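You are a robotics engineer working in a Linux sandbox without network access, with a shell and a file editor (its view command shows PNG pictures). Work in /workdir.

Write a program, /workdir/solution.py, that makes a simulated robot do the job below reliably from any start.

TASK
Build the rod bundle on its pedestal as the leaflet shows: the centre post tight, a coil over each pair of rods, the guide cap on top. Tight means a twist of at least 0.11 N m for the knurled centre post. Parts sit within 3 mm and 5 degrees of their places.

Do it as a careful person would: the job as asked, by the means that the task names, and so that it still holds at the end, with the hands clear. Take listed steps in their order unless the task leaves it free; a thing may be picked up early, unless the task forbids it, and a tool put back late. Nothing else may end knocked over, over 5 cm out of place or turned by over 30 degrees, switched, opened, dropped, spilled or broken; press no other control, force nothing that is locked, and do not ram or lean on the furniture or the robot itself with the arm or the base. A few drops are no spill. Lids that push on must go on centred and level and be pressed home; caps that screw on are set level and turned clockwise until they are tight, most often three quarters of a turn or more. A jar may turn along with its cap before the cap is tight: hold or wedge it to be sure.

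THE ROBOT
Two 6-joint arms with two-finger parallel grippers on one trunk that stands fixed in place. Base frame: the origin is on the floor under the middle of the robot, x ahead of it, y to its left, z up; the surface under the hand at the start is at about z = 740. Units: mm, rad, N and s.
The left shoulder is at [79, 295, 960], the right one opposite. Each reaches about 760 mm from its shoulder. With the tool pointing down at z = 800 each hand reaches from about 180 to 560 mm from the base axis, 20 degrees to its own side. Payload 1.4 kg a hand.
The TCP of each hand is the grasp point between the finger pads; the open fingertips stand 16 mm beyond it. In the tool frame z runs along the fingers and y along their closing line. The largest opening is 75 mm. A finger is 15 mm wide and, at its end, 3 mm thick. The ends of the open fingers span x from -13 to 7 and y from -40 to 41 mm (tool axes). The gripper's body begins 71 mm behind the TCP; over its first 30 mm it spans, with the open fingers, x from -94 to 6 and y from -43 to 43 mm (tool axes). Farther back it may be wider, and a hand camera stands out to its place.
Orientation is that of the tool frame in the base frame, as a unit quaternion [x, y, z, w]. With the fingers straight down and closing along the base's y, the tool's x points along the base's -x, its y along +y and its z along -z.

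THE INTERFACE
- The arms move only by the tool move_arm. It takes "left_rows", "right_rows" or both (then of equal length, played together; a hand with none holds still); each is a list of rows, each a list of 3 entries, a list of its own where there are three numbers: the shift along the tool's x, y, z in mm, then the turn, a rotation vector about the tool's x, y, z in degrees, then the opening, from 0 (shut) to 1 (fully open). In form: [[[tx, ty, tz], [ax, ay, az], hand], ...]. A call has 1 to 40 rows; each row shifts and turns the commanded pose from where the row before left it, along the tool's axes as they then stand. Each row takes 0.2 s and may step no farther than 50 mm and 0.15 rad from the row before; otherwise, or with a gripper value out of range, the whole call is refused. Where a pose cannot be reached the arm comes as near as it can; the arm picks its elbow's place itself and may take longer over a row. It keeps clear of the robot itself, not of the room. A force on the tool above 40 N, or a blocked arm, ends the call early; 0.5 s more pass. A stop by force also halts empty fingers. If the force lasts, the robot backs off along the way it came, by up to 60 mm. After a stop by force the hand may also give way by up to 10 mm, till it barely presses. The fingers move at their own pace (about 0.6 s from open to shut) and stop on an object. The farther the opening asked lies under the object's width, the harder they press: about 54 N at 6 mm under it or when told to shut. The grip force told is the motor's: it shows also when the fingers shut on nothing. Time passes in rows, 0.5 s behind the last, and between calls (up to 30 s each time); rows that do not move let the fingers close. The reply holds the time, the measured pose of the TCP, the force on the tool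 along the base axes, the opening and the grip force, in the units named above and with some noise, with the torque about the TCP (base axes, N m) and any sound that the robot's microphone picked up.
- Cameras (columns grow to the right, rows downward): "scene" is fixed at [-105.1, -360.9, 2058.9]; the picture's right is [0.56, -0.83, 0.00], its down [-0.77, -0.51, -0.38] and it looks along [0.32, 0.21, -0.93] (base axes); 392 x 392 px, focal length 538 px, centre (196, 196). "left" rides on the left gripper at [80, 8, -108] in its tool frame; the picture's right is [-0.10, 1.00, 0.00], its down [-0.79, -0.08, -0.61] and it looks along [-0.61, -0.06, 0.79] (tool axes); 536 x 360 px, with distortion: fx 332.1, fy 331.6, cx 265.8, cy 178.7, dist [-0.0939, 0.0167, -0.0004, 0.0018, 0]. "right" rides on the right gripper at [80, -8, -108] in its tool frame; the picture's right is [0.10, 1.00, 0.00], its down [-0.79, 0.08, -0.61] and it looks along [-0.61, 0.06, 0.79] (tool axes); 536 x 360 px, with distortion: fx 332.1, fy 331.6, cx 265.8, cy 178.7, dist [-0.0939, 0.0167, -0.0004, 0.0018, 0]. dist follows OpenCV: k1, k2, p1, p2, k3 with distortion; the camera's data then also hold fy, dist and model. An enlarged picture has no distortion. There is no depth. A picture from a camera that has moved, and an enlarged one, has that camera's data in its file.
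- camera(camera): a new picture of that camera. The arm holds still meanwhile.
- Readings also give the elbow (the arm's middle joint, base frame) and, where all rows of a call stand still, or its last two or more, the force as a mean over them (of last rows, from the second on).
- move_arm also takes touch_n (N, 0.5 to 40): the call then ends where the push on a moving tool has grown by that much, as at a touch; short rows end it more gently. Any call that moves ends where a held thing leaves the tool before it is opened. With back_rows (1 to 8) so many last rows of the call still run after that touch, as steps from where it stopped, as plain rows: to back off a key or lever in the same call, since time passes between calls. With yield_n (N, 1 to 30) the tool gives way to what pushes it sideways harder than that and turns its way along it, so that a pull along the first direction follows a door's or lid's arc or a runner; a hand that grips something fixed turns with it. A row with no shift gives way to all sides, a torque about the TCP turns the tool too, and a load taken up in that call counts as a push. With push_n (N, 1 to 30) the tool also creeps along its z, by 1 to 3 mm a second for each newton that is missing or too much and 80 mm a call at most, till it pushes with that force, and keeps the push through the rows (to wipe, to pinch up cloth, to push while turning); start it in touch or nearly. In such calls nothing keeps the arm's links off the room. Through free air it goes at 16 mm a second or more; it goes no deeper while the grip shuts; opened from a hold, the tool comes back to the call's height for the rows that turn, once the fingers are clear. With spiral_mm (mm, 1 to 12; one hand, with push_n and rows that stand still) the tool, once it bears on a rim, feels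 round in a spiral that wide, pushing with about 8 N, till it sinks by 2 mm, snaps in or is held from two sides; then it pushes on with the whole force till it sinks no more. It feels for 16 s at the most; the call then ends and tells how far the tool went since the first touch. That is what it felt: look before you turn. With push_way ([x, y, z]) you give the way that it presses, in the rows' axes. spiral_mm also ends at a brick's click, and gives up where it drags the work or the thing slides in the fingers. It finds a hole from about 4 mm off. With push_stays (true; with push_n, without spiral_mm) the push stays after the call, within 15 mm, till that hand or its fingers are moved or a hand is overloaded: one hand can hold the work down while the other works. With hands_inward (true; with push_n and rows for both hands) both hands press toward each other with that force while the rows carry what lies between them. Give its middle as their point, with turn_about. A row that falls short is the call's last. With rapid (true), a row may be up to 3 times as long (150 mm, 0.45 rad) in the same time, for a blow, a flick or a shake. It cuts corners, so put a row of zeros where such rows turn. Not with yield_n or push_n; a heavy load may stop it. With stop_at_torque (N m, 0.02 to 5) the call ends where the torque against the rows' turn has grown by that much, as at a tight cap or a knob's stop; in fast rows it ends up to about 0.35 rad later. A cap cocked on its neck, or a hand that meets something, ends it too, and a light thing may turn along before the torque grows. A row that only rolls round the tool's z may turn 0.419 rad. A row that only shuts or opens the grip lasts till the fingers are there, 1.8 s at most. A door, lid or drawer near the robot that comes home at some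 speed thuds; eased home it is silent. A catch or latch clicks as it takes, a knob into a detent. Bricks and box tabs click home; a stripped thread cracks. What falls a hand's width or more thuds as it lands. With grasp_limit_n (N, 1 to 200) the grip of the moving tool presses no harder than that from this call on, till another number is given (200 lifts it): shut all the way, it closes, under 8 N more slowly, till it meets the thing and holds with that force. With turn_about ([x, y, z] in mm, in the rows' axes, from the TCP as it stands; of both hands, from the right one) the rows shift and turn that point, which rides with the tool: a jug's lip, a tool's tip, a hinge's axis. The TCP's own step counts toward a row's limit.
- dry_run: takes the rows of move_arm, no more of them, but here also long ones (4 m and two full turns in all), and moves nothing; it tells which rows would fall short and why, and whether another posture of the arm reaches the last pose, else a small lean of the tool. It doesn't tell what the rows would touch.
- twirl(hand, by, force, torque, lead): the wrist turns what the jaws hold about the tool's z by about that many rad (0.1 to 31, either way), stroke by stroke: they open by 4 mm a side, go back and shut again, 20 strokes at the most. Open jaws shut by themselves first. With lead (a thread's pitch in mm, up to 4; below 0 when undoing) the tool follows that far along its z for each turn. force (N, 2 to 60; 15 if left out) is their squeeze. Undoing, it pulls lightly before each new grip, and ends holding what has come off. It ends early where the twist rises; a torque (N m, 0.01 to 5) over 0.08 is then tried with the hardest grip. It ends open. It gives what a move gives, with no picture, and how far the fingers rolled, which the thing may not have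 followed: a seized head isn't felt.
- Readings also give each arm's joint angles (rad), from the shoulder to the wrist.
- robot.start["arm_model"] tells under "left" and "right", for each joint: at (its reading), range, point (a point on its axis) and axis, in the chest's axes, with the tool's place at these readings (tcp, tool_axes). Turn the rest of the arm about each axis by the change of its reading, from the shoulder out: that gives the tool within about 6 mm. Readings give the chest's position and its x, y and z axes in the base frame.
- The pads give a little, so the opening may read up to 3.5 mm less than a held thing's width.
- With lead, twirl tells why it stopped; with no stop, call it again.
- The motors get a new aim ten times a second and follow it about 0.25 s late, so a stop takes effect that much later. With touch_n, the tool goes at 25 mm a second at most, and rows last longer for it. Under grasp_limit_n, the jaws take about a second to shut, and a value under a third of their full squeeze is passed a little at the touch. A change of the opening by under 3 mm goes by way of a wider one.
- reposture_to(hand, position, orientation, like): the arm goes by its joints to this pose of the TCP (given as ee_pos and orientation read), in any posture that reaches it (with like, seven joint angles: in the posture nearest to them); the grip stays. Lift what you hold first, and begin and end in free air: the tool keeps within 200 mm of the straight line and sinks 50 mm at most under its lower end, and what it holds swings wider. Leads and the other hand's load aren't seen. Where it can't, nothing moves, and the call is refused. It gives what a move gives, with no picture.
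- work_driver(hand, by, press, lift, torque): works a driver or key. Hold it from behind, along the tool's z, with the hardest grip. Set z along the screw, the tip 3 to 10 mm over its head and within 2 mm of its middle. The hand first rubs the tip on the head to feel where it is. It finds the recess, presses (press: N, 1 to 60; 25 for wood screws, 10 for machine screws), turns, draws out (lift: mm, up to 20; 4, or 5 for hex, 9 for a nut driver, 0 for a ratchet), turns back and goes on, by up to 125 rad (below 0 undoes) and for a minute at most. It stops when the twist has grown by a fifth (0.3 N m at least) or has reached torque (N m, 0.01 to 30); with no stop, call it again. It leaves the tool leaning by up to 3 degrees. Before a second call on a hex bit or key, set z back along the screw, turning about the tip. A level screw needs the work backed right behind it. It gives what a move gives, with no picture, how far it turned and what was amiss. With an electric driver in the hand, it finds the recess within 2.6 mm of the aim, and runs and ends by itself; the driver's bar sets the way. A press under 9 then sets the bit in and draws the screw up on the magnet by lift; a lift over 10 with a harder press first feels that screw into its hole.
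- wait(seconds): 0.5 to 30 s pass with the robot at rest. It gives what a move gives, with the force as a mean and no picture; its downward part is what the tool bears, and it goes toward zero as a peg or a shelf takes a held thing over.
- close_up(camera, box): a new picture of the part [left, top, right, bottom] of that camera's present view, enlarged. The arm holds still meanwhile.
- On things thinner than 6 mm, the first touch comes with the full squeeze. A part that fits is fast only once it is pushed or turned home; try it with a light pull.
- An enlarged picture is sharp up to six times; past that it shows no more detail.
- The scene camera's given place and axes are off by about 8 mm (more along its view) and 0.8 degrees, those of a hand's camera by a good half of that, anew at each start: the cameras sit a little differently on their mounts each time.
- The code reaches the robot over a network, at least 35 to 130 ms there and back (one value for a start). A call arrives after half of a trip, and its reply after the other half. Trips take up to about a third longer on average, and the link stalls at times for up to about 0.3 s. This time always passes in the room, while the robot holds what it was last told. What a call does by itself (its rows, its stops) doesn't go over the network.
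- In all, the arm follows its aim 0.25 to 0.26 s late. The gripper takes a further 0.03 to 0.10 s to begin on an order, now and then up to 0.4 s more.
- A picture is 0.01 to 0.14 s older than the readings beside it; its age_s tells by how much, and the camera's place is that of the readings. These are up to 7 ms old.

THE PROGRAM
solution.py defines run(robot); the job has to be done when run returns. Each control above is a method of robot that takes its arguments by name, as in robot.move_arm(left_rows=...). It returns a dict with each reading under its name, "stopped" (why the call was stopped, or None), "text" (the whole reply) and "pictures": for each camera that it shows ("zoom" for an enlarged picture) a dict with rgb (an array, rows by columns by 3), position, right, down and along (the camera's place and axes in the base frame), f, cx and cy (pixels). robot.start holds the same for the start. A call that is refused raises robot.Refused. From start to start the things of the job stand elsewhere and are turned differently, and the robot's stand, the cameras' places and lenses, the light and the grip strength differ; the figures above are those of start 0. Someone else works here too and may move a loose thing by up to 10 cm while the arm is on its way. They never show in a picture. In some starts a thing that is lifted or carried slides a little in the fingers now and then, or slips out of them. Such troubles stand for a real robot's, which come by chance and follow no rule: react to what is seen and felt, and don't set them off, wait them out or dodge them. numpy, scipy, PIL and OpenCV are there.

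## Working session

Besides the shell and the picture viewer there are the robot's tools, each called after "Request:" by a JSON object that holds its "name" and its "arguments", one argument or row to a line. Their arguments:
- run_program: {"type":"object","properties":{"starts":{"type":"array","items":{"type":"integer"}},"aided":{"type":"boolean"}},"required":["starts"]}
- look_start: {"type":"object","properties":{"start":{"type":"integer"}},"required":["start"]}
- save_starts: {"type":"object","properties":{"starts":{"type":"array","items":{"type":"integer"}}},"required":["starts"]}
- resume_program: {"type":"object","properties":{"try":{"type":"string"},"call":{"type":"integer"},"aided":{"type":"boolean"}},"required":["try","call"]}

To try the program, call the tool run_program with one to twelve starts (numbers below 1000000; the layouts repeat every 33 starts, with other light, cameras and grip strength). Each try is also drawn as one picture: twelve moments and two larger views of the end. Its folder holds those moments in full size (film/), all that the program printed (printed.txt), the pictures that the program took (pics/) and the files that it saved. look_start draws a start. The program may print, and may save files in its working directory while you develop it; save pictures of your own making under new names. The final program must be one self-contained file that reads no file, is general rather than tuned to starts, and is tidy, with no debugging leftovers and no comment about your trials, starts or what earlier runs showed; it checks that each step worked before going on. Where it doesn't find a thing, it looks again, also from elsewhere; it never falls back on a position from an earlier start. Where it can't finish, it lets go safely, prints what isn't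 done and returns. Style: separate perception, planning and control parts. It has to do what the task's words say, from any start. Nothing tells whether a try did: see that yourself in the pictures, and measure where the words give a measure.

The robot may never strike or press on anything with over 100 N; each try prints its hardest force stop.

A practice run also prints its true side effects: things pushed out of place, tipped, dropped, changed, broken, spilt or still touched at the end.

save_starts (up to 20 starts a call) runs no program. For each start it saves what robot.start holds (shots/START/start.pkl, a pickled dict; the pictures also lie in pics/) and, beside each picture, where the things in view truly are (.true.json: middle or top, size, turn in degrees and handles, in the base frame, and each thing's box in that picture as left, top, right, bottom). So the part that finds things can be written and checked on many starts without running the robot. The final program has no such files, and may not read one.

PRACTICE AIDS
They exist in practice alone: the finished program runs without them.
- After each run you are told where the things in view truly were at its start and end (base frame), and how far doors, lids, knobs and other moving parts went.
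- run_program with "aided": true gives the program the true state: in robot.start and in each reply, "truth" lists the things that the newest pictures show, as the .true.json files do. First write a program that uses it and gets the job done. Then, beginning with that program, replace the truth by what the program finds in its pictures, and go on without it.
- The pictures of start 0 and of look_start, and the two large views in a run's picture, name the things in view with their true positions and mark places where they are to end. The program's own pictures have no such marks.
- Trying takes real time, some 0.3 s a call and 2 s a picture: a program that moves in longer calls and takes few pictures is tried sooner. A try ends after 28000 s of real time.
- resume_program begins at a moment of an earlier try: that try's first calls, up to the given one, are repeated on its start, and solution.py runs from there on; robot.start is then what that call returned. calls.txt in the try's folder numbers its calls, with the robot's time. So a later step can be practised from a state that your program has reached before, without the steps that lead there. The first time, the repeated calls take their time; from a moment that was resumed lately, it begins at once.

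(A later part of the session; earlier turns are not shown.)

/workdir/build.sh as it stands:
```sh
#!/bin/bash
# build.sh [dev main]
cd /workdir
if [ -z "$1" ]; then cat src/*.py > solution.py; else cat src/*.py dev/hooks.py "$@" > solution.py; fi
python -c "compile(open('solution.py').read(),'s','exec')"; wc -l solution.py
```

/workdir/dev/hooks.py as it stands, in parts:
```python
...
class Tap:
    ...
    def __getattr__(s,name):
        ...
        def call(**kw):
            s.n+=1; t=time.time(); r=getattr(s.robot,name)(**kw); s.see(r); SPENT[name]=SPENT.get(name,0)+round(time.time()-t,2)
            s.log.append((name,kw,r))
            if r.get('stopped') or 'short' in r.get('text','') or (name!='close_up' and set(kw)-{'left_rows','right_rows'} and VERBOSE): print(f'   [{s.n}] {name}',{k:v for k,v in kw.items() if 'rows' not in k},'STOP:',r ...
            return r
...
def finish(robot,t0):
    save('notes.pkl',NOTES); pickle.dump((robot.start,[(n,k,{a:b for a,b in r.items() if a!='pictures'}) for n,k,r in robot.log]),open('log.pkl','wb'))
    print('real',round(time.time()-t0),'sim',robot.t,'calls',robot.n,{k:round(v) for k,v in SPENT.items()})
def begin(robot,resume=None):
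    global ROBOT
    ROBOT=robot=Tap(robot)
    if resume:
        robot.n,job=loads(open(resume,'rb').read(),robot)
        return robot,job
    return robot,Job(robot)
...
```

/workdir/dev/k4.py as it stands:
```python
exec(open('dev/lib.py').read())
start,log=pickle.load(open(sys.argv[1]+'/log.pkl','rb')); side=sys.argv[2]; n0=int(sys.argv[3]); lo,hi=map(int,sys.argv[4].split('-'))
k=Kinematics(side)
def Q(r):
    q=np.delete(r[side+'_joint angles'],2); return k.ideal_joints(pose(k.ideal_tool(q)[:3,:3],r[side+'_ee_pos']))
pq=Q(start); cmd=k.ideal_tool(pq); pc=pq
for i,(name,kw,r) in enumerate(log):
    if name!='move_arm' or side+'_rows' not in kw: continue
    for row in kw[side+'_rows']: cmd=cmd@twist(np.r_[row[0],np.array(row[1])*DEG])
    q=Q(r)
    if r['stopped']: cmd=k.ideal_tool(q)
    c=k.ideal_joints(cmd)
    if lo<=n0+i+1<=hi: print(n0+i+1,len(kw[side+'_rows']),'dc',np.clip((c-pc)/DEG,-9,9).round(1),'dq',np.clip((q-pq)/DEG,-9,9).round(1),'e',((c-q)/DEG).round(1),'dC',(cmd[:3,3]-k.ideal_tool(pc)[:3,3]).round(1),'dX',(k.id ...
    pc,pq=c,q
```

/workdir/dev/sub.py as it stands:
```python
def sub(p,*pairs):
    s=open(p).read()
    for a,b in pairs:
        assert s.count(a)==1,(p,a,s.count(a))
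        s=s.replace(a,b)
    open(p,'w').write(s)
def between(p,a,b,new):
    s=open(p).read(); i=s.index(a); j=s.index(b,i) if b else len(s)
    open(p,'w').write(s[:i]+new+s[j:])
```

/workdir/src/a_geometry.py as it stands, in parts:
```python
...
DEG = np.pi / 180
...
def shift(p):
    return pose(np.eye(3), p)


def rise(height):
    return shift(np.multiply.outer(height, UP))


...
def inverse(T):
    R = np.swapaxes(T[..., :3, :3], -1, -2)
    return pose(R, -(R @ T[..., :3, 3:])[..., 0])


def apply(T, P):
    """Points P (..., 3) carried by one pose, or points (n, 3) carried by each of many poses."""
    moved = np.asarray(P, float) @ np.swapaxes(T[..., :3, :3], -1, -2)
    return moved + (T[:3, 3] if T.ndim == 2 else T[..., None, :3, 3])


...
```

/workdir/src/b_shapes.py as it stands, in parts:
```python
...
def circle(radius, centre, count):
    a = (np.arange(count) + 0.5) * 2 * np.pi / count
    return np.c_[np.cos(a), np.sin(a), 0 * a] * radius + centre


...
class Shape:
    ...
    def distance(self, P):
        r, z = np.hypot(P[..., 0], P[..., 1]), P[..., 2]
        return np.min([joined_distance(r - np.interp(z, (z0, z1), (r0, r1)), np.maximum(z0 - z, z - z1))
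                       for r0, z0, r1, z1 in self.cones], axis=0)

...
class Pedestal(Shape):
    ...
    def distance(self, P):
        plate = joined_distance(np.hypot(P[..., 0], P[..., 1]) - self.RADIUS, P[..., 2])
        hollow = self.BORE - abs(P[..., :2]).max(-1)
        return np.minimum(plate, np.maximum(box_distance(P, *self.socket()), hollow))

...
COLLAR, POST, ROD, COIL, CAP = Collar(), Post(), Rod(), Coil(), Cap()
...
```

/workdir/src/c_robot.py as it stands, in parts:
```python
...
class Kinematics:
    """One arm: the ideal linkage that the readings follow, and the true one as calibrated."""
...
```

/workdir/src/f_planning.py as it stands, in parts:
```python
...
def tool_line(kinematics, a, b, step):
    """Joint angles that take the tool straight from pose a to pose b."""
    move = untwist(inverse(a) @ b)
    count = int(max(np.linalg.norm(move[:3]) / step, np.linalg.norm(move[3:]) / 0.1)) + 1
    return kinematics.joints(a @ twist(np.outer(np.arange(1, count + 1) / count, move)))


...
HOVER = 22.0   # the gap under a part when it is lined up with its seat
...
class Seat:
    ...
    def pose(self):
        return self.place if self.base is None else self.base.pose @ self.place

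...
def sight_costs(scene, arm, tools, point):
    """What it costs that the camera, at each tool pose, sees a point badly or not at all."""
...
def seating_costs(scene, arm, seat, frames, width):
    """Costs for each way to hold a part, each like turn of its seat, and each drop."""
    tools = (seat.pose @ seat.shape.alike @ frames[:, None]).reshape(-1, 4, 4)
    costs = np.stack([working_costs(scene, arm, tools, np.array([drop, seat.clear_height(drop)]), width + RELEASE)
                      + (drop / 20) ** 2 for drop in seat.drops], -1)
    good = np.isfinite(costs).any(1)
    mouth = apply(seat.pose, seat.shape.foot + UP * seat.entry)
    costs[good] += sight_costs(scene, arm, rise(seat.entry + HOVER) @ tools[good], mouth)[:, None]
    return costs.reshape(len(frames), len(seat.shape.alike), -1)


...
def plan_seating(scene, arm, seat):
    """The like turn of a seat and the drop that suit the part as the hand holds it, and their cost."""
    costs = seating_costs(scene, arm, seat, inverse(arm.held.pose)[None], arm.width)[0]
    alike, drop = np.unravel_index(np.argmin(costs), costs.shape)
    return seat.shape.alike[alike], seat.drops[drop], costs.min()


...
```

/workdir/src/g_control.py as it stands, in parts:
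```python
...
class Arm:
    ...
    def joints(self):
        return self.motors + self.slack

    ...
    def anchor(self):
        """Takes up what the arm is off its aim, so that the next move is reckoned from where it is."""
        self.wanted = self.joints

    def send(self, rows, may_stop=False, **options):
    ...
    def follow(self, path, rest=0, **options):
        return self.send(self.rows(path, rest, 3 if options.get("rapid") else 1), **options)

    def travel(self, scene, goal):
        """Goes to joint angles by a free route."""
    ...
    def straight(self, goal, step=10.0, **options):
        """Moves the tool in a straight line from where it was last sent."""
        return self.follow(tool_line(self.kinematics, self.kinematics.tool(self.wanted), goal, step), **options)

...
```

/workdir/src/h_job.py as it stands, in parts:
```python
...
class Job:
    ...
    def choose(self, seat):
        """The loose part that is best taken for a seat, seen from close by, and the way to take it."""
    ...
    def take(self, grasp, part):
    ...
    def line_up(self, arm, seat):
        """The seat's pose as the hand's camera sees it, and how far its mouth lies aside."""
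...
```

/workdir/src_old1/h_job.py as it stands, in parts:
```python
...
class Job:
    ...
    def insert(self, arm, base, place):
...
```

```bash
cd /workdir && python dev/k4.py runs/019_start29 left 0 149-218 | cut -c1-230
```

```text
150 6 dc [ 9.   3.7  9.  -9.  -1.9 -1.4] dq [ 9.   2.5  9.  -9.  -2.  -1.7] e [ 0.5  0.3  0.2  0.2 -0.2 -0.2] dC [ -15.6 -126.4 -142.3] dX [ -16.9 -126.2 -140.3]
152 15 dc [ 9.  9. -9.  9.  9. -9.] dq [ 9.  9. -9.  9.  9. -9.] e [ 0.6 -0.1  0.2  0.2  0.5 -0.2] dC [ 87.4 -96.3   8.8] dX [ 86.7 -97.2   6.4]
154 3 dc [ 0.2  1.6  4.2 -6.   0.5  0.8] dq [ 0.2  1.6  3.  -5.   0.2  0.5] e [ 0.6 -0.1  1.3 -0.7  0.7  0.2] dC [ -1.8   1.5 -26.5] dX [  0.3  -0.9 -22.3]
155 4 dc [ 0.   1.9  2.1 -4.  -0.   0. ] dq [-0.1  1.8  2.4 -4.1  0.  -0. ] e [ 0.7  0.   1.1 -0.6  0.7  0.3] dC [ -0.3  -0.1 -19.9] dX [  0.    1.1 -20.4]
156 1 dc [ 0.1  0.2  0.2 -0.2  0.2 -0.1] dq [ 0.2  0.1  0.2 -0.1  0.2  0.1] e [ 0.7  0.1  1.1 -0.7  0.8  0.2] dC [-0.4  0.6 -1.5] dX [-0.9  0.  -1. ]
157 1 dc [0. 0. 0. 0. 0. 0.] dq [-0.1  0.3  0.1 -0.1  0.3 -0.1] e [ 0.7 -0.2  1.  -0.6  0.5  0.3] dC [ 0.  0. -0.] dX [ 0.3  1.3 -1.6]
158 1 dc [-0.2  0.2  0.1 -0.   0.2  0.1] dq [-0.1 -0.   0.  -0.1 -0.   0. ] e [ 0.7  0.   1.1 -0.5  0.7  0.3] dC [ 0.3  1.8 -1. ] dX [0.5 0.3 0. ]
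159 5 dc [-0.3 -5.  -5.7  9.   0.3 -0.3] dq [-0.2 -3.6 -4.5  8.7  0.1 -0.2] e [ 0.6 -1.3 -0.1  0.4  0.9  0.3] dC [ 3.1  0.6 53.5] dX [-1.1  3.3 41.1]
161 36 dc [-9.   9.  -9.   3.5 -9.   9. ] dq [-9.   9.  -9.   5.1 -9.   9. ] e [ 1.  -2.3  1.9 -1.2  0.5  0.9] dC [  19.3 -173.3   37.2] dX [  25.9 -171.    38.2]
163 3 dc [ 0.2 -0.8  4.1 -4.   0.1  0.8] dq [ 0.4 -0.9  4.  -3.6  0.4  0.7] e [ 0.8 -2.2  2.  -1.6  0.2  0.9] dC [ -2.   -0.2 -12.3] dX [ -3.9  -0.3 -11.4]
164 6 dc [ 0.1  2.2  3.2 -4.7 -0.8  0.1] dq [ 0.1  0.1  4.4 -5.3  0.   0.8] e [ 0.8 -0.1  0.8 -1.  -0.6  0.3] dC [ -0.5  -3.1 -28.7] dX [  0.1  -1.1 -19.1]
165 2 dc [ 0.   0.7  1.7 -2.4  0.   0. ] dq [-0.   0.7  1.6 -2.2 -0.  -0. ] e [ 0.9 -0.1  1.  -1.2 -0.6  0.3] dC [ -0.   -0.1 -12. ] dX [  0.1   0.1 -11.6]
166 1 dc [-0.1 -1.9  1.  -0.3  1.1  0.7] dq [-0.  -0.3  0.4 -0.3 -0.   0.4] e [ 0.8 -1.7  1.5 -1.2  0.5  0.6] dC [1.3 3.4 8.2] dX [-0.1  0.4  0.4]
167 1 dc [0. 0. 0. 0. 0. 0.] dq [ 0.1 -0.1  0.1 -0.1  0.4  0.1] e [ 0.7 -1.6  1.4 -1.1  0.1  0.5] dC [ 0.  0. -0.] dX [ 0.1 -0.  -0.1]
168 5 dc [-0.3 -1.9 -7.7  9.  -0.  -0.3] dq [-0.2 -1.5 -7.4  9.  -0.1 -0.2] e [ 0.6 -2.   1.1 -0.5  0.2  0.4] dC [ 0.4  2.2 46.6] dX [ 0.7  1.2 42.6]
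170 33 dc [ 8.9 -9.   9.  -6.6  9.  -9. ] dq [ 8.9 -9.   9.  -6.5  9.  -9. ] e [ 0.6 -0.5  1.5 -0.7  0.3  0.1] dC [-20.9 203.8 -44.7] dX [-20.7 201.  -32.7]
172 3 dc [ 0.8  3.2  3.5 -5.3  1.9  1.5] dq [ 0.7  2.8  3.7 -5.2  1.6  1.1] e [ 0.7 -0.1  1.3 -0.7  0.6  0.5] dC [ -3.7   2.2 -27.5] dX [ -4.1   2.5 -27.3]
173 4 dc [ 0.   2.3  1.7 -4.  -0.   0.1] dq [-0.   2.5  2.  -4.6  0.  -0. ] e [ 0.8 -0.2  1.  -0.2  0.6  0.6] dC [ -0.4  -0.1 -20. ] dX [  0.2   0.1 -21.9]
174 1 dc [ 0.2  0.2 -1.   1.   0.3  0. ] dq [ 0.1  0.4 -0.5  0.9  0.2  0.1] e [ 0.9 -0.5  0.5 -0.   0.7  0.4] dC [ 1.8 -2.   3.4] dX [-0.6  0.3  0.2]
175 1 dc [ 0.1 -0.7 -0.1 -0.9  0.1 -0.2] dq [ 0.3  0.1 -0.3 -0.4  0.4  0.1] e [ 0.6 -1.3  0.6 -0.5  0.4  0.2] dC [ 3.8 -3.9  3.8] dX [ 1.9 -3.   0.9]
176 1 dc [0. 0. 0. 0. 0. 0.] dq [ 0.  -0.1  0.1 -0.1 -0.   0. ] e [ 0.6 -1.2  0.5 -0.4  0.4  0.1] dC [-0.  0.  0.] dX [-0.1 -0.1  0.1]
177 1 dc [ 0.2  0.8 -0.  -0.1  0.3  0.3] dq [ 0.2  0.1 -0.   0.2  0.1  0.3] e [ 0.7 -0.4  0.5 -0.7  0.6  0.1] dC [-0.9 -0.3 -3.4] dX [-0.7 -0.3  0.2]
178 5 dc [ 0.1 -6.  -4.4  9.   0.5  0.3] dq [-0.1 -4.7 -4.   8.7  0.2 -0.1] e [ 0.9 -1.7  0.2  0.6  0.9  0.5] dC [-0.5  1.  52.5] dX [ 0.5  0.6 43.4]
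180 21 dc [ 9.   9.  -9.   9.  -0.8 -9. ] dq [ 9.   9.  -9.   9.  -0.7 -9. ] e [ 0.7 -1.6  1.2 -0.5  0.8  0. ] dC [   2.7 -218.5   37. ] dX [   4.8 -220.2   39.2]
182 3 dc [ 0.1  0.5  2.9 -2.9 -0.9 -0.7] dq [ 0.1  0.   2.1 -2.5 -0.1 -0.7] e [ 0.7 -1.1  2.  -0.9  0.1 -0. ] dC [ -2.6  -1.3 -18.3] dX [-0.4 -1.9 -9.8]
183 7 dc [-0.1  1.8  3.8 -4.7 -0.2 -0.2] dq [ 0.   0.4  5.2 -5.9 -0.  -0.6] e [ 0.7  0.2  0.6  0.2 -0.1  0.4] dC [ -0.3   0.5 -30.3] dX [ -0.3   0.4 -25.9]
184 2 dc [ 0.1  0.7  1.6 -2.3 -0.   0.1] dq [ 0.1  0.9  0.4 -0.9  0.   0. ] e [ 0.6 -0.1  1.8 -1.1 -0.1  0.4] dC [ -0.7  -0.4 -12. ] dX [-0.5 -1.  -8.9]
185 1 dc [ 0.3 -1.2  0.2  0.6  0.3 -0.5] dq [ 0.2 -0.3  0.4 -0.4  0.2 -0.1] e [ 0.8 -1.   1.6 -0.1 -0.  -0. ] dC [-1.8 -0.7  9. ] dX [-0.6 -0.7  0.7]
186 1 dc [0. 0. 0. 0. 0. 0.] dq [ 0.1 -0.   0.6 -0.1  0.  -0.1] e [ 0.7 -1.   1.  -0.  -0.   0.1] dC [-0.  0.  0.] dX [-1.5  1.5 -2.3]
187 5 dc [-0.4 -2.  -7.4  9.   0.  -0.2] dq [-0.2 -1.5 -6.6  8.8 -0.  -0.2] e [ 0.6 -1.4  0.2  0.2 -0.   0.1] dC [ 2.6  1.6 47.2] dX [ 0.4  2.7 40.5]
189 13 dc [-9.  -9.   9.  -9.  -9.   2.4] dq [-9.  -9.   9.  -9.  -9.   2.2] e [ 0.5 -1.9  1.6 -0.2 -0.4  0.3] dC [  0.6 262.  -39.7] dX [  3.3 260.4 -32.7]
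191 3 dc [ 1.3  2.9  4.2 -5.7  1.6  0.6] dq [ 0.9  1.3  4.5 -5.5  0.7  0.4] e [ 0.9 -0.3  1.3 -0.4  0.5  0.5] dC [ -5.4  -0.5 -29.3] dX [ -6.   -0.3 -23.7]
192 4 dc [ 0.1  2.2  2.2 -4.4 -0.   0.1] dq [ 0.4  2.2  2.4 -4.4 -0.   0.3] e [ 0.6 -0.3  1.1 -0.4  0.5  0.2] dC [ -0.5  -0.1 -19.9] dX [ -2.1  -1.5 -21. ]
193 2 dc [-1.   0.7 -1.3 -0.   0.5 -0.7] dq [-0.9  0.6 -0.4 -0.3  0.2 -0.7] e [ 0.4 -0.1  0.2 -0.1  0.7  0.3] dC [8.2 3.1 1.7] dX [ 4.1  3.8 -1.3]
194 1 dc [ 0.4  0.2 -0.5  0.9  0.2  0.8] dq [ 0.1  0.5 -1.   0.9  0.2  0.5] e [ 0.7 -0.4  0.6 -0.1  0.8  0.6] dC [-1.  -1.3  1.6] dX [ 1.2 -1.   1.4]
195 1 dc [0. 0. 0. 0. 0. 0.] dq [ 0.1  0.2 -0.2  0.1  0.2  0.3] e [ 0.6 -0.6  0.8 -0.3  0.6  0.3] dC [ 0. -0. -0.] dX [ 0.3 -0.1  0.2]
196 1 dc [-0.4  0.5 -0.6  0.7  0.2  0.3] dq [-0.1  0.4 -0.5  0.6  0.1  0.4] e [ 0.3 -0.5  0.7 -0.2  0.6  0.2] dC [1.  2.4 0.1] dX [0.2 1.  0.1]
197 5 dc [-0.  -5.1 -5.9  9.   0.4  0.4] dq [-0.3 -4.7 -5.4  9.   0.   0.1] e [ 0.5 -1.   0.2 -0.2  1.   0.4] dC [ 1.9  0.2 51.6] dX [-0.8  2.1 46.7]
199 34 dc [-1.4  9.  -9.   8.6 -9.   9. ] dq [-1.4  9.  -9.   9.  -9.   9. ] e [ 0.5 -0.2  0.3 -0.8 -0.6  0.8] dC [  20.3 -229.4   26.4] dX [  22.4 -225.2   31.1]
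201 3 dc [-0.2  0.8  1.7 -1.9 -0.4  1.1] dq [-0.   1.2 -0.1 -1.1 -0.3  1.2] e [ 0.4 -0.6  2.1 -1.6 -0.8  0.6] dC [  0.6   0.  -12.6] dX [ 4.2 -2.6 -7.4]
202 7 dc [-0.1  0.9  4.3 -5.  -0.3 -0. ] dq [-0.2 -0.1  4.1 -4.6 -2.   0.3] e [ 0.5  0.5  2.3 -2.   1.   0.3] dC [ -1.8   0.8 -24.9] dX [ -2.1  -2.4 -13.1]
203 3 dc [0. 0. 0. 0. 0. 0.] dq [-1.1  1.   1.8 -4.6 -5.9 -0.8] e [ 1.6 -0.4  0.5  2.5  6.9  1.1] dC [0. 0. 0.] dX [ 4.4 -7.9 -2.6]
204 3 dc [ 0.6 -1.7 -5.3  6.  -0.   0.4] dq [ 0.8 -0.3 -2.1  3.8  4.5  0.3] e [ 1.3 -1.9 -2.7  4.7  2.4  1.1] dC [-0.2 -4.8 35.5] dX [-1.9  5.2  2. ]
205 2 dc [ 2.3  0.1 -3.1  5.9  8.1  1. ] dq [ 2.2  0.  -3.2  5.2  9.   0.8] e [ 1.4 -1.8 -2.7  5.5  0.6  1.3] dC [-8.1  8.6 -0.7] dX [-2.4 10.  -3.3]
207 3 dc [-0.1  0.1 -6.3  6.2  0.1 -0.1] dq [-0.  -0.1 -3.4  6.   0.2 -0. ] e [ 1.3 -1.6 -5.5  5.7  0.4  1.2] dC [ 1.1  0.7 27.1] dX [-6.8  4.9 14.5]
208 4 dc [-5.4 -3.2  9.  -9.  -9.  -4.8] dq [-4.9 -1.7  9.  -9.  -9.  -4.3] e [ 0.8 -3.1 -2.7  4.2 -0.8  0.6] dC [-1.8 -3.8  0.4] dX [-0.9 -5.3  0.4]
210 2 dc [-0.4 -0.9  2.1 -4.3 -1.   1.4] dq [-0.6 -0.5  1.8 -4.1 -1.1  0.8] e [ 1.  -3.5 -2.5  3.9 -0.7  1.2] dC [ 7.4 -2.3  0.6] dX [ 7.9 -1.  -0.6]
211 6 dc [ 0.8  1.7  3.5 -4.7 -0.   0.4] dq [ 0.3  0.5  2.2 -4.2 -0.6  0.5] e [ 1.5 -2.3 -1.1  3.5 -0.1  1.2] dC [ -3.8  -5.  -27.1] dX [  1.3  -4.8 -10.6]
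212 3 dc [-4.6  3.2  6.5 -9.  -8.6 -4.2] dq [-3.1  1.   5.4 -9.  -8.7 -3. ] e [-0.  0. -0.  0.  0. -0.] dC [ 24.4   9.7 -25.6] dX [12.8  2.6 -5.3]
213 4 dc [-0.1 -2.8 -3.8  6.1 -0.1 -0.2] dq [-0.1 -1.9 -2.5  5.8  0.8 -0.1] e [-0.  -0.9 -1.3  0.3 -0.8 -0.1] dC [ 0.9  0.5 35. ] dX [-2.8  3.2 20.1]
214 3 dc [ 3.6  1.8 -7.3  9.   9.   2.2] dq [ 3.5  0.3 -7.5  9.   9.   2.2] e [ 0.   0.6 -1.1  0.6 -1.1 -0.1] dC [-18.1  -2.5  -8.3] dX [-15.1  -1.9   3.5]
216 2 dc [-1.3  0.4  3.1 -4.5 -3.5  0.4] dq [-1.   0.8  2.1 -3.7 -2.7  0.4] e [-0.2  0.2 -0.1 -0.3 -1.9 -0.1] dC [ 4.5  1.1 -8.2] dX [ 5.1  0.3 -8.6]
217 6 dc [ 0.6  1.2  3.1 -4.4 -0.3  0.2] dq [ 0.2  0.5  2.2 -3.5 -1.1  0.1] e [ 0.2  0.9  0.9 -1.2 -1.1 -0.1] dC [ -4.   -4.  -20.4] dX [-1.1 -3.8 -9.6]
218 3 dc [0. 0. 0. 0. 0. 0.] dq [-1.5  1.6  3.3 -6.6 -8.4 -0.8] e [ 1.7 -0.7 -2.4  5.4  7.2  0.7] dC [ 0. -0. -0.] dX [ 2.7 -4.9 -4. ]
```

```bash
cd /workdir && python dev/k4.py runs/019_start29 right 0 1-100 | cut -c1-230
```

```text
2 12 dc [-9.  -9.   9.  -3.6 -0.6 -9. ] dq [-9.  -9.   9.  -3.3 -0.5 -9. ] e [ 0.4 -0.9  0.9 -0.3 -0.   0.4] dC [  18.7 -375.5   60.5] dX [  20.2 -379.    60.7]
13 1 dc [0. 0. 0. 0. 0. 0.] dq [ 0.  -0.1  0.1 -0.1  0.   0. ] e [ 0.4 -0.8  0.8 -0.2 -0.   0.4] dC [-0.  0.  0.] dX [0.  0.2 0.1]
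15 12 dc [ 9.   9.  -9.   9.  -7.5 -9. ] dq [ 9.   9.  -9.   8.9 -7.3 -9. ] e [ 0.1  0.6 -0.3  0.2 -0.3 -0.2] dC [ 71.4 131.1  -4.1] dX [ 68.9 133.2  -3.1]
17 6 dc [ 9.  -1.2  8.1 -9.  -1.1  9. ] dq [ 9.  -0.6  7.9 -9.  -1.3  9. ] e [ 0.3 -0.  -0.1 -0.4 -0.1  0.6] dC [ -4.1 166.4 -25.8] dX [ -3.5 164.6 -28. ]
19 15 dc [-2.1 -9.   8.7  9.   9.   9. ] dq [-1.9 -8.8  7.7  9.   9.   9. ] e [ 0.  -0.5  1.  -0.1  0.4  0.5] dC [-68.9 -43.   -0.2] dX [-66.1 -37.7   3.1]
21 8 dc [-9.   9.  -9.   3.4 -9.   9. ] dq [-9.   9.  -9.   3.6 -8.9  9. ] e [-0.2  0.1  0.3 -0.3 -0.5 -0.1] dC [ 112.5 -130.2   -5.9] dX [ 109.8 -132.7   -6.7]
23 9 dc [ 5.8 -9.   9.  -8.1  7.3 -9. ] dq [ 5.4 -9.   9.  -7.8  6.6 -9. ] e [ 0.2 -0.9  1.  -0.6  0.3 -0. ] dC [-78.7   3.5   5.3] dX [-76.6   3.4   4.1]
25 24 dc [ 9.   9.  -9.   2.9 -9.  -9. ] dq [ 9.   9.  -8.8  2.1 -9.  -9. ] e [ 0.1  0.5 -0.5  0.2 -0.5 -0.2] dC [  59.6  127.3 -100.1] dX [  56.9  125.1 -100. ]
27 5 dc [ 4.5 -9.   9.  -9.  -1.3  9. ] dq [ 4.8 -9.   9.  -9.  -1.6  9. ] e [-0.2 -0.4  0.1  0.4 -0.2 -0.4] dC [-67.1  13.4  -2. ] dX [-65.   16.5  -3.9]
29 7 dc [ 9.  9. -9.  9.  9.  9.] dq [ 9.  9. -9.  9.  9.  9.] e [-0.   1.3 -1.1  0.2  0.2  0.2] dC [136.6 115.2  25.2] dX [133.3 114.2  32.1]
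31 10 dc [ 9. -9.  9. -9.  9.  9.] dq [ 9. -9.  9. -9.  9.  9.] e [-0.  -0.7  0.8 -0.6  0.3  0.1] dC [-221.8  -16.7  -32.1] dX [-219.5  -14.5  -37.5]
33 7 dc [-9.   9.  -9.   9.  -7.3  4.1] dq [-9.   9.  -9.   9.  -6.7  3.9] e [ 0.   0.6 -0.4 -0.1 -0.2  0.3] dC [106.4 -45.8  -3.6] dX [105.5 -49.4  -2. ]
35 6 dc [ 9.   9.  -9.   9.   6.8  9. ] dq [ 9.   9.  -9.   9.   6.1  9. ] e [0.1 0.2 0.4 0.  0.4 0.6] dC [ 11.8 165.2  35.7] dX [ 13.6 168.1  37. ]
37 5 dc [ 9. -9.  9. -9.  9.  9.] dq [ 9. -9.  9. -9.  9.  9.] e [ 0.  -1.4  0.7  0.2  0.4  0.3] dC [-98.7  19.2 -13.4] dX [-99.5  20.9 -23.5]
39 18 dc [-9. -9.  9.  9. -9. -9.] dq [-9. -9.  9.  9. -9. -9.] e [-1.2 -0.2 -0.1  0.4 -0.7 -1.3] dC [  36.3 -508.5  124.7] dX [  39.9 -508.2  130.6]
55 9 dc [ 9.  1.  9. -9.  9.  9.] dq [ 9.   0.4  9.  -9.   9.   9. ] e [ 0.6  0.4  0.3 -0.4  0.6  0.7] dC [ -17.8   90.5 -187. ] dX [ -20.7   86.9 -182.9]
57 17 dc [ 9.   9.  -2.2 -3.6  1.9 -9. ] dq [ 9.   9.  -1.7 -3.7  2.3 -9. ] e [ 0.1  0.5 -0.2 -0.3  0.3 -0.6] dC [-3.5  8.  -9.6] dX [ -6.    9.2 -11.5]
59 3 dc [-1.4  3.9  2.9 -6.9 -1.5 -1.4] dq [-1.2  3.8  2.3 -6.8 -0.7 -1.7] e [-0.2  0.6  0.4 -0.3 -0.5 -0.3] dC [ -1.8  -2.  -25.5] dX [  2.9  -2.9 -23. ]
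60 4 dc [ 0.1  3.9  1.7 -5.7  0.   0.1] dq [ 0.1  4.4  1.6 -5.8 -0.   0.1] e [-0.3  0.1  0.4 -0.2 -0.5 -0.3] dC [ -0.4   0.2 -19.9] dX [ -0.2   0.5 -21.4]
61 1 dc [ 0.3 -1.   0.4 -0.  -0.4  0.7] dq [ 0.2 -0.1  0.5 -0.1 -0.4  0.2] e [-0.1 -0.8  0.4 -0.1 -0.5  0.1] dC [-0.3  2.6  1.8] dX [-3.3  1.5 -1.4]
62 1 dc [ 0.3 -0.6 -0.3  0.2  0.1  0.1] dq [ 0.1 -0.4 -0.1  0.2 -0.2  0.3] e [ 0.1 -1.1  0.1 -0.1 -0.2 -0.1] dC [2.9 1.1 2.7] dX [0.5 1.1 1.2]
63 1 dc [0. 0. 0. 0. 0. 0.] dq [ 0.1 -0.3  0.1 -0.3  0.2 -0. ] e [-0.  -0.8  0.   0.2 -0.4 -0.1] dC [-0. -0.  0.] dX [ 1.3 -0.1  0.6]
64 1 dc [ 0.2 -0.3  0.3 -0.3 -0.2  0.2] dq [ 0.3 -0.   0.   0.   0.   0.3] e [-0.1 -1.1  0.3 -0.2 -0.6 -0.1] dC [-0.2  1.4 -0.2] dX [-0.2  1.1  0.1]
65 5 dc [ 0.2 -8.8 -5.4  9.   1.5 -0. ] dq [ 0.2 -8.8 -4.2  9.   0.   0.1] e [-0.1 -1.1 -0.9  0.7  0.9 -0.3] dC [ 1.9 -3.2 51.8] dX [-2.8  0.4 46.5]
67 20 dc [ 9.  9. -9.  9. -9.  9.] dq [ 9.  9. -9.  9. -9.  9.] e [-0.  -0.9 -0.8  0.1 -2.8  0.3] dC [121.5 326.2  29.3] dX [125.4 315.7  21.7]
69 4 dc [ 0.1  1.4  2.2 -3.3 -0.3  0.4] dq [ 0.   0.7  2.3 -3.4 -0.2  0.4] e [-0.  -0.2 -0.9  0.3 -2.9  0.3] dC [ -1.9   0.3 -18.4] dX [ -0.6   0.5 -13.8]
70 7 dc [ 0.1  2.7  1.6 -3.4 -0.1 -0.1] dq [ 0.   2.6  0.9 -2.5 -0.2  0.1] e [ 0.   0.  -0.2 -0.6 -2.8  0. ] dC [ -1.8  -0.3 -25.5] dX [ -1.1   0.3 -21.2]
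71 1 dc [ 0.   0.1  0.1 -0.2 -0.   0. ] dq [ 0.   0.1 -0.1  0.1  0.  -0.1] e [-0.   0.  -0.  -0.8 -2.8  0.2] dC [-0.  0. -1.] dX [0.  0.1 0. ]
72 1 dc [-0.   0.5 -0.5  1.4  2.6  0.2] dq [-0.   0.2 -0.4  0.5  0.2  0.1] e [-0.   0.4 -0.1  0.1 -0.4  0.3] dC [-0.2 -7.3 -6.5] dX [ 0.1 -0.6 -0.4]
73 1 dc [0. 0. 0. 0. 0. 0.] dq [-0.1  0.  -0.2  0.2 -0.   0. ] e [ 0.1  0.3  0.  -0.1 -0.4  0.3] dC [-0.  0.  0.] dX [ 0.7 -0.5  0.3]
74 5 dc [-0.2 -4.3 -4.3  8.2  0.  -0.2] dq [-0.  -3.3 -3.4  7.5 -0.2  0.2] e [-0.1 -0.7 -0.8  0.6 -0.2 -0.1] dC [ 1.5 -0.6 48.2] dX [-2.7 -0.9 37.9]
76 13 dc [ 9. -9.  9. -9.  9. -9.] dq [ 9. -9.  9. -9.  9. -9.] e [ 0.3 -0.6  0.9 -0.6  0.4  0. ] dC [-125.9  -66.4  -27.8] dX [-121.1  -63.8  -18.6]
78 21 dc [ 3.  -1.6  9.  -9.  -9.  -9. ] dq [ 3.4 -3.   9.  -9.  -9.  -9. ] e [-0.   0.7  0.7 -1.1 -0.3 -0.2] dC [-35.3 -39.6 -42.2] dX [-35.4 -39.7 -37.6]
80 3 dc [ 0.6  5.9  0.7 -6.3  1.7  0.7] dq [ 0.6  6.1  0.8 -6.8  1.1  0.5] e [-0.   0.6  0.5 -0.7  0.4  0.1] dC [  4.2   2.  -26.3] dX [  3.6   4.  -27.5]
81 4 dc [ 0.1  4.   1.1 -5.2  0.   0.1] dq [ 0.1  4.4  1.  -5.3  0.   0.1] e [-0.   0.2  0.6 -0.6  0.4  0.1] dC [ -0.3   0.1 -19.9] dX [ -0.1   0.3 -21.4]
82 1 dc [ 0.1 -1.6  0.3  1.   0.2  0.1] dq [-0.1 -0.6  0.3  0.6  0.1 -0.1] e [ 0.1 -0.8  0.7 -0.1  0.5  0.3] dC [-0.8 -1.1  6. ] dX [-1.3 -2.5  1.9]
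83 1 dc [0. 0. 0. 0. 0. 0.] dq [ 0.2 -0.3  0.5 -0.1  0.4  0.4] e [-0.  -0.5  0.2  0.   0.1 -0.1] dC [ 0.  0. -0.] dX [-1.3 -1.8  0.2]
84 1 dc [ 0.  -0.2  0.5 -0.1  0.3  0.3] dq [-0.1  0.  -0.1  0.1  0.   0.1] e [ 0.1 -0.8  0.7 -0.2  0.4  0.1] dC [-1.2 -2.5 -0.2] dX [ 0.2 -0.5 -0. ]
85 5 dc [-0.3 -8.7 -3.8  9.   0.  -0.2] dq [-0.1 -8.6 -2.6  9.   0.3  0.1] e [-0.1 -0.9 -0.5  0.3  0.1 -0.2] dC [ 3.5  1.7 47.3] dX [-0.9 -3.1 43.6]
87 14 dc [-8.4  9.  -9.   9.   4.4  9. ] dq [-8.5  9.  -9.   9.   4.2  9. ] e [-0.1  0.2  0.3 -0.2  0.3  0.4] dC [153.7 103.9  75.1] dX [156.9 108.2  83.1]
89 4 dc [ 0.6  0.2  3.9 -3.9  0.4  0.5] dq [ 0.3  0.3  3.3 -3.4  0.2  0.7] e [ 0.2  0.   0.9 -0.8  0.5  0.2] dC [ -4.5   0.6 -18.2] dX [ -2.8  -0.2 -17. ]
90 6 dc [ 0.4  1.   3.6 -4.6  0.2 -0.2] dq [ 0.4  0.4  3.3 -4.   0.5  0.1] e [ 0.2  0.6  1.2 -1.3  0.2 -0.1] dC [ -2.1   0.8 -22.5] dX [ -1.3   0.9 -17.3]
91 1 dc [ 0.  0. -0. -0.  0.  0.] dq [ 0. -0.  0. -0.  0.  0.] e [ 0.2  0.6  1.2 -1.3  0.2 -0.1] dC [0. 0. 0.] dX [-0.1 -0.   0. ]
92 1 dc [ 0.1 -1.2 -0.5  1.   0.4  0.3] dq [-0.  -0.1  0.1 -0.   0.1  0.1] e [ 0.3 -0.5  0.6 -0.2  0.5  0. ] dC [ 0.4  0.7 10.8] dX [ 0.1 -0.2  0.4]
93 1 dc [0. 0. 0. 0. 0. 0.] dq [ 0.1  0.1 -0.1  0.3  0.1  0.1] e [ 0.2 -0.6  0.7 -0.5  0.4 -0.1] dC [0. 0. 0.] dX [-1.   0.2 -0.1]
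94 5 dc [-0.2 -1.8 -7.3  9.  -0.  -0.2] dq [-0.  -1.4 -6.4  8.8  0.  -0.1] e [ 0.1 -1.1 -0.1 -0.1  0.3 -0.1] dC [ 0.6 -1.3 45. ] dX [-2.2 -2.5 38.1]
96 22 dc [ 5.  -5.4  9.   3.9  0.  -9. ] dq [ 4.9 -6.7  8.5  4.3  0.4 -9. ] e [ 0.1  0.3  1.1 -0.6 -0.  -0. ] dC [ 4.7 -0.  -0.9] dX [ 9.6  2.6 13.9]
97 6 dc [ 0.1  2.7  7.5 -8.9 -0.9  0.6] dq [ 0.1  2.8  7.6 -8.7 -0.7  0.3] e [ 0.1  0.2  1.  -0.8 -0.2  0.3] dC [ -6.7  -2.7 -52. ] dX [ -6.5  -2.8 -52.6]
98 1 dc [0. 0. 0. 0. 0. 0.] dq [ 0.   0.3  0.2 -1.  -0.2  0.1] e [ 0.1 -0.   0.8  0.3  0.   0.2] dC [-0. -0. -0.] dX [ 1.3  2.4 -2.7]
99 18 dc [-9.   0.6 -1.5 -0.3  0.3  9. ] dq [-9.   1.3 -1.8  0.7  0.   9. ] e [-0.  -0.8  1.  -0.7  0.3  0.3] dC [7.1 1.  4.6] dX [ 3.3 -1.1  0.3]
100 1 dc [ 0.2  0.2  0.   0.2 -0.5 -0.5] dq [ 0.2  0.1 -0.1  0.   0.  -0.1] e [-0.  -0.6  1.1 -0.4 -0.2 -0.2] dC [-3.4  1.2 -1.3] dX [-1.1  1.4 -0.1]
```

```bash
cd /workdir && sed -n 95,148p runs/019_start29/calls.txt | tr '\n' ';' ; python - <<'E'
import sys; sys.path.insert(0,'dev')
from sub import *
sub('src/f_planning.py',
('''    costs[good] += sight_costs(scene, arm, rise(seat.entry + HOVER) @ tools[good], mouth)[:, None]
''','''    lever = distance(apply(tools[good], [-np.array(Kinematics.TCP)])[:, 0, :2], mouth[:2])
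    costs[good] += (sight_costs(scene, arm, rise(seat.entry + HOVER) @ tools[good], mouth) + (lever / 60) ** 2)[:, None]
'''))
sub('dev/hooks.py',("s.log.append((name,kw,r))","r['real']=time.time()-t; s.log.append((name,kw,r))"))
E
cat > dev/r1.py <<'E'
def run(robot):
    t0=time.time(); robot,job=begin(robot,'/workdir/runs/019_start29/job_188.pkl')
    try:
        seat=job.rods[2]
        job.take(*job.choose(seat)); arm=next(a for a in job.arms if a.held); k=arm.kinematics
        alike,drop,cost=plan_seating(job.scene,arm,seat)
        hover=rise(seat.entry+HOVER)@seat.pose@alike@inverse(arm.held.pose)
        arm.travel(job.scene,k.joints(hover)); print('joints',arm.joints/DEG)
        rng=np.random.default_rng(1)
        for trial in range(24):
            if trial%3==0:
                arm.anchor(); arm.straight(hover)
                target,_=job.line_up(arm,seat)
                goal=rise(seat.entry)@target@alike@inverse(arm.held.pose); foot=apply(arm.held.pose,seat.shape.foot)
            off=lambda: apply(arm.tool,foot)-apply(goal,foot)
            F=(1.5,3.)[trial%2]; a=rng.uniform(0,6.28); o=np.array([np.cos(a),np.sin(a),0])*(0,2.5,3.5)[trial//2%3]
            g=shift(o)@goal
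            arm.anchor(); arm.straight(rise(8.)@g,6.)
            out=[f'F {F} o {o[:2]} hov {off()}']
            arm.anchor(); q=k.joints(g)
            rows=arm.rows(tool_line(k,arm.tool,rise(-1.)@g,4.)); arm.bearing=-F; rows+=arm.rows([arm.wanted]); arm.send(rows)
            out.append(f'down {off().round(1)}')
            for R in (2.,3.5,5.):
                if off()[2]<-2.5: break
                arm.follow(k.joints(shift(circle(R,(0,0,-1.5),6))@g))
                out.append(f'R{R} {off().round(1)}')
            print(robot.n,robot.t,'IN ' if off()[2]<-2.5 else 'OUT',' | '.join(out))
            arm.bearing=ROD.weight; arm.anchor(); arm.straight(rise(12-off()[2])@arm.tool,7.)
    except Exception: traceback.print_exc(file=sys.stdout)
    finish(robot,t0)
E
./build.sh dev/r1.py
```

```text
95 152.2 s close_up;96 158.2 s move_arm;97 160.0 s move_arm;98 162.0 s move_arm;99 168.0 s move_arm;100 168.8 s move_arm;101 170.2 s move_arm;102 174.2 s move_arm;103 175.2 s move_arm;104 177.2 s move_arm;105 183.4 s move_arm;106 184.2 s move_arm;107 185.6 s move_arm;108 189.6 s move_arm;109 191.7 s move_arm;110 198.7 s move_arm;111 199.5 s move_arm;112 200.4 s move_arm;113 204.4 s move_arm;114 206.4 s move_arm;115 213.0 s move_arm;116 213.8 s move_arm;117 214.8 s move_arm;118 218.8 s move_arm;119 221.0 s move_arm;120 228.0 s move_arm;121 228.8 s move_arm;122 230.2 s move_arm;123 234.2 s move_arm;124 236.2 s move_arm;125 242.8 s move_arm;126 243.6 s move_arm;127 244.5 s move_arm;128 248.6 s move_arm;129 249.4 s move_arm;130 251.4 s move_arm;131 254.2 s move_arm;132 254.9 s move_arm;133 255.9 s move_arm;134 257.7 s move_arm;135 258.5 s move_arm;136 259.5 s move_arm;137 260.3 s move_arm;138 261.5 s move_arm;139 262.7 s move_arm;140 263.9 s move_arm;141 265.1 s move_arm;142 266.3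 s move_arm;143 267.5 s move_arm;144 268.3 s move_arm;145 269.7 s move_arm;146 271.3 s move_arm;147 271.4 s close_up;148 271.5 s close_up;2047 solution.py
```

Request:
{"name": "resume_program", "arguments": {
  "try": "019_start29",
  "call": 188,
  "aided": true
}}

```text
start 29: the program ran to its end; ended at 545 s after 151 calls; force stops 0; side effects: rods rod is still touched; picture: runs/020_start29/film.png
truly, at the start (base frame, mm): rod collar middle [266.0, -331.0, 776.0], turned -169.0 degrees; blue-tipped rod middle [386.0, 262.0, 810.0], turned -90.0 degrees; blue-tipped rod middle [386.0, 224.0, 810.0], turned -90.0 degrees; blue-tipped rod middle [386.0, 186.0, 810.0], turned -90.0 degrees; blue-tipped rod middle [386.0, 148.0, 810.0], turned -90.0 degrees; blue-tipped rod middle [430.0, 262.0, 810.0], turned -90.0 degrees; blue-tipped rod middle [430.0, 224.0, 810.0], turned -90.0 degrees; blue-tipped rod middle [430.0, 186.0, 810.0], turned -90.0 degrees; blue-tipped rod middle [430.0, 148.0, 810.0], turned -90.0 degrees; tied copper coil middle [623.0, 342.0, 757.0], turned -95.0 degrees; tied copper coil middle [479.0, 337.0, 757.0], turned 169.0 degrees; tied copper coil middle [481.0, 201.0, 762.0], turned 56.0 degrees; tied copper coil middle [213.0, 80.0, 757.0], turned -163.0 degrees; guide cap middle [412.0, -384.0, 762.0], turned 111.0 degrees; knurled centre post middle [229.0, -114.0, 772.0], turned -81.0 degrees; setting pedestal middle [380.0, -10.0, 761.0], turned -90.0 degrees
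truly, at the end (base frame, mm): rod collar middle [380.0, -10.0, 805.0], turned 89.0 degrees; blue-tipped rod middle [386.0, 262.0, 810.0], turned -90.0 degrees; blue-tipped rod middle [386.0, 224.0, 810.0], turned -90.0 degrees; blue-tipped rod middle [389.0, -39.0, 846.0], turned -123.0 degrees; blue-tipped rod middle [408.0, -21.0, 846.0], turned 105.0 degrees; blue-tipped rod middle [430.0, 262.0, 810.0], turned -90.0 degrees; blue-tipped rod middle [430.0, 224.0, 810.0], turned -90.0 degrees; blue-tipped rod middle [430.0, 186.0, 810.0], turned -90.0 degrees; blue-tipped rod middle [415.0, -1.0, 878.0], turned -93.0 degrees; tied copper coil middle [623.0, 342.0, 757.0], turned -95.0 degrees; tied copper coil middle [479.0, 337.0, 757.0], turned 169.0 degrees; tied copper coil middle [479.0, 199.0, 761.0], turned 53.0 degrees; tied copper coil middle [213.0, 80.0, 757.0], turned -163.0 degrees; guide cap middle [412.0, -384.0, 762.0], turned 111.0 degrees; knurled centre post middle [380.0, -10.0, 858.0], turned -127.0 degrees; setting pedestal middle [380.0, -10.0, 761.0], turned -90.0 degrees
t 1.1 sc 0.83/60 [-0.   0.   0.1  0.1 -0.  -0.1]
[266 443s] see: collar [384.4 -10.1 805. ] tilt 0.3 sc 0.82/94 [ 0.2  1.  -0.5  0.1 -0.1  0.1]
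271 451.7 OUT F 1.5 o [-0.  0.] hov [-0.49 -1.1   8.24] | down [-1.7  0.6 -1.4] | R2.0 [-1.   0.8 -1.8] | R3.5 [-0.9  0.8 -1.9] | R5.0 [-0.5  0.8 -1.6]
277 460.1 OUT F 3.0 o [ 0. -0.] hov [-0.    0.33  4.31] | down [-0.2  1.3 -1.7] | R2.0 [ 1.   2.6 -1.9] | R3.5 [ 1.5  2.4 -1.7] | R5.0 [ 1.2  4.2 -1.6]
283 468.9 OUT F 1.5 o [-0.82  2.36] hov [-1.97 -0.74  6.76] | down [-2.8  4.1 -1.1] | R2.0 [-3.2  5.2 -1.1] | R3.5 [-3.4  5.4 -1.4] | R5.0 [-0.4  6.6 -0.9]
[286 471s] held: rod [413.9  -4.  888. ] tilt 1.1 sc 0.90/65 [ 0.   0.  -0.3  0.  -0.1 -0. ]
[286 471s] see: collar [383.5 -11.3 805.8] tilt 0.3 sc 0.88/101 [-0.7 -0.2  0.2  0.2 -0.1  0. ]
291 479.0 OUT F 3.0 o [-2.39  0.72] hov [-1.39 -2.59  9.76] | down [-6.1  4.5 -2.3] | R2.0 [-5.5  4.7 -2. ] | R3.5 [-4.8  4.7 -1.7] | R5.0 [-4.7  5.  -2.4]
297 487.9 OUT F 1.5 o [2.33 2.61] hov [ 4.59 -0.57  9.76] | down [ 1.3  3.4 -1.8] | R2.0 [ 0.5  4.4 -2.1] | R3.5 [ 2.   4.6 -1.8] | R5.0 [ 2.7  4.  -1.6]
303 496.6 OUT F 3.0 o [-2.87  2.01] hov [-2.75  2.22  8.05] | down [-3.   0.6 -2.2] | R2.0 [-3.1  0.7 -2.2] | R3.5 [-3.1  1.2 -2.5] | R5.0 [-2.1  1.1 -2.1]
[306 499s] held: rod [413.3  -3.9 888.9] tilt 1.1 sc 0.90/66 [ 0.2  0.  -0.1 -0.1 -0.1  0.3]
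[306 499s] see: collar [384.8 -10.5 805.8] tilt 0.4 sc 0.88/99 [ 0.6  0.6  0.3  0.2 -0.   0. ]
311 507.2 OUT F 1.5 o [0. 0.] hov [ 1.51 -2.1  13.77] | down [-1.2  0.4 -2.1] | R2.0 [-1.1  0.8 -2.2] | R3.5 [-0.3  0.8 -2.1] | R5.0 [ 0.3  1.5 -2.1]
317 515.7 OUT F 3.0 o [-0.  0.] hov [1.18 0.   5.41] | down [-1.6  3.1 -1.7] | R2.0 [-1.   4.1 -2.1] | R3.5 [-1.1  3.6 -2.2] | R5.0 [-0.5  4.5 -2.3]
320 519.4 IN  F 1.5 o [-0.  -2.5] hov [ 1.48 -4.04 10.26] | down [-2.2 -1.8 -4.2]
[323 522s] held: rod [415.4  -0.7 891. ] tilt 1.3 sc 0.86/62 [-0.3 -0.6  0.  -0.1 -0.2 -0.3]
[323 522s] see: collar [384.8 -10.6 805.5] tilt 0.4 sc 0.86/103 [ 0.5  0.5 -0.   0.2 -0.1  0. ]
328 529.9 OUT F 3.0 o [-0.47  2.45] hov [-1.56  1.21  8.97] | down [-2.2  5.  -2. ] | R2.0 [-1.6  5.3 -1.7] | R3.5 [-1.7  5.4 -1.9] | R5.0 [-1.4  5.8 -1.8]
334 538.7 OUT F 1.5 o [-3.48  0.33] hov [-1.85 -0.04  7.46] | down [-4.3  0.4 -1.5] | R2.0 [-4.5  0.5 -1.5] | R3.5 [-4.4  0.1 -1.8] | R5.0 [-3.3  1.5 -1.7]
338 544.1 IN  F 3.0 o [ 3.47 -0.43] hov [ 4.17 -2.17  9.58] | down [ 3.2 -0.9 -2.4] | R2.0 [ 3.3 -0.7 -2.6]
real 416 sim 545.3 calls 339 {'move_arm': 401, 'close_up': 11}
```

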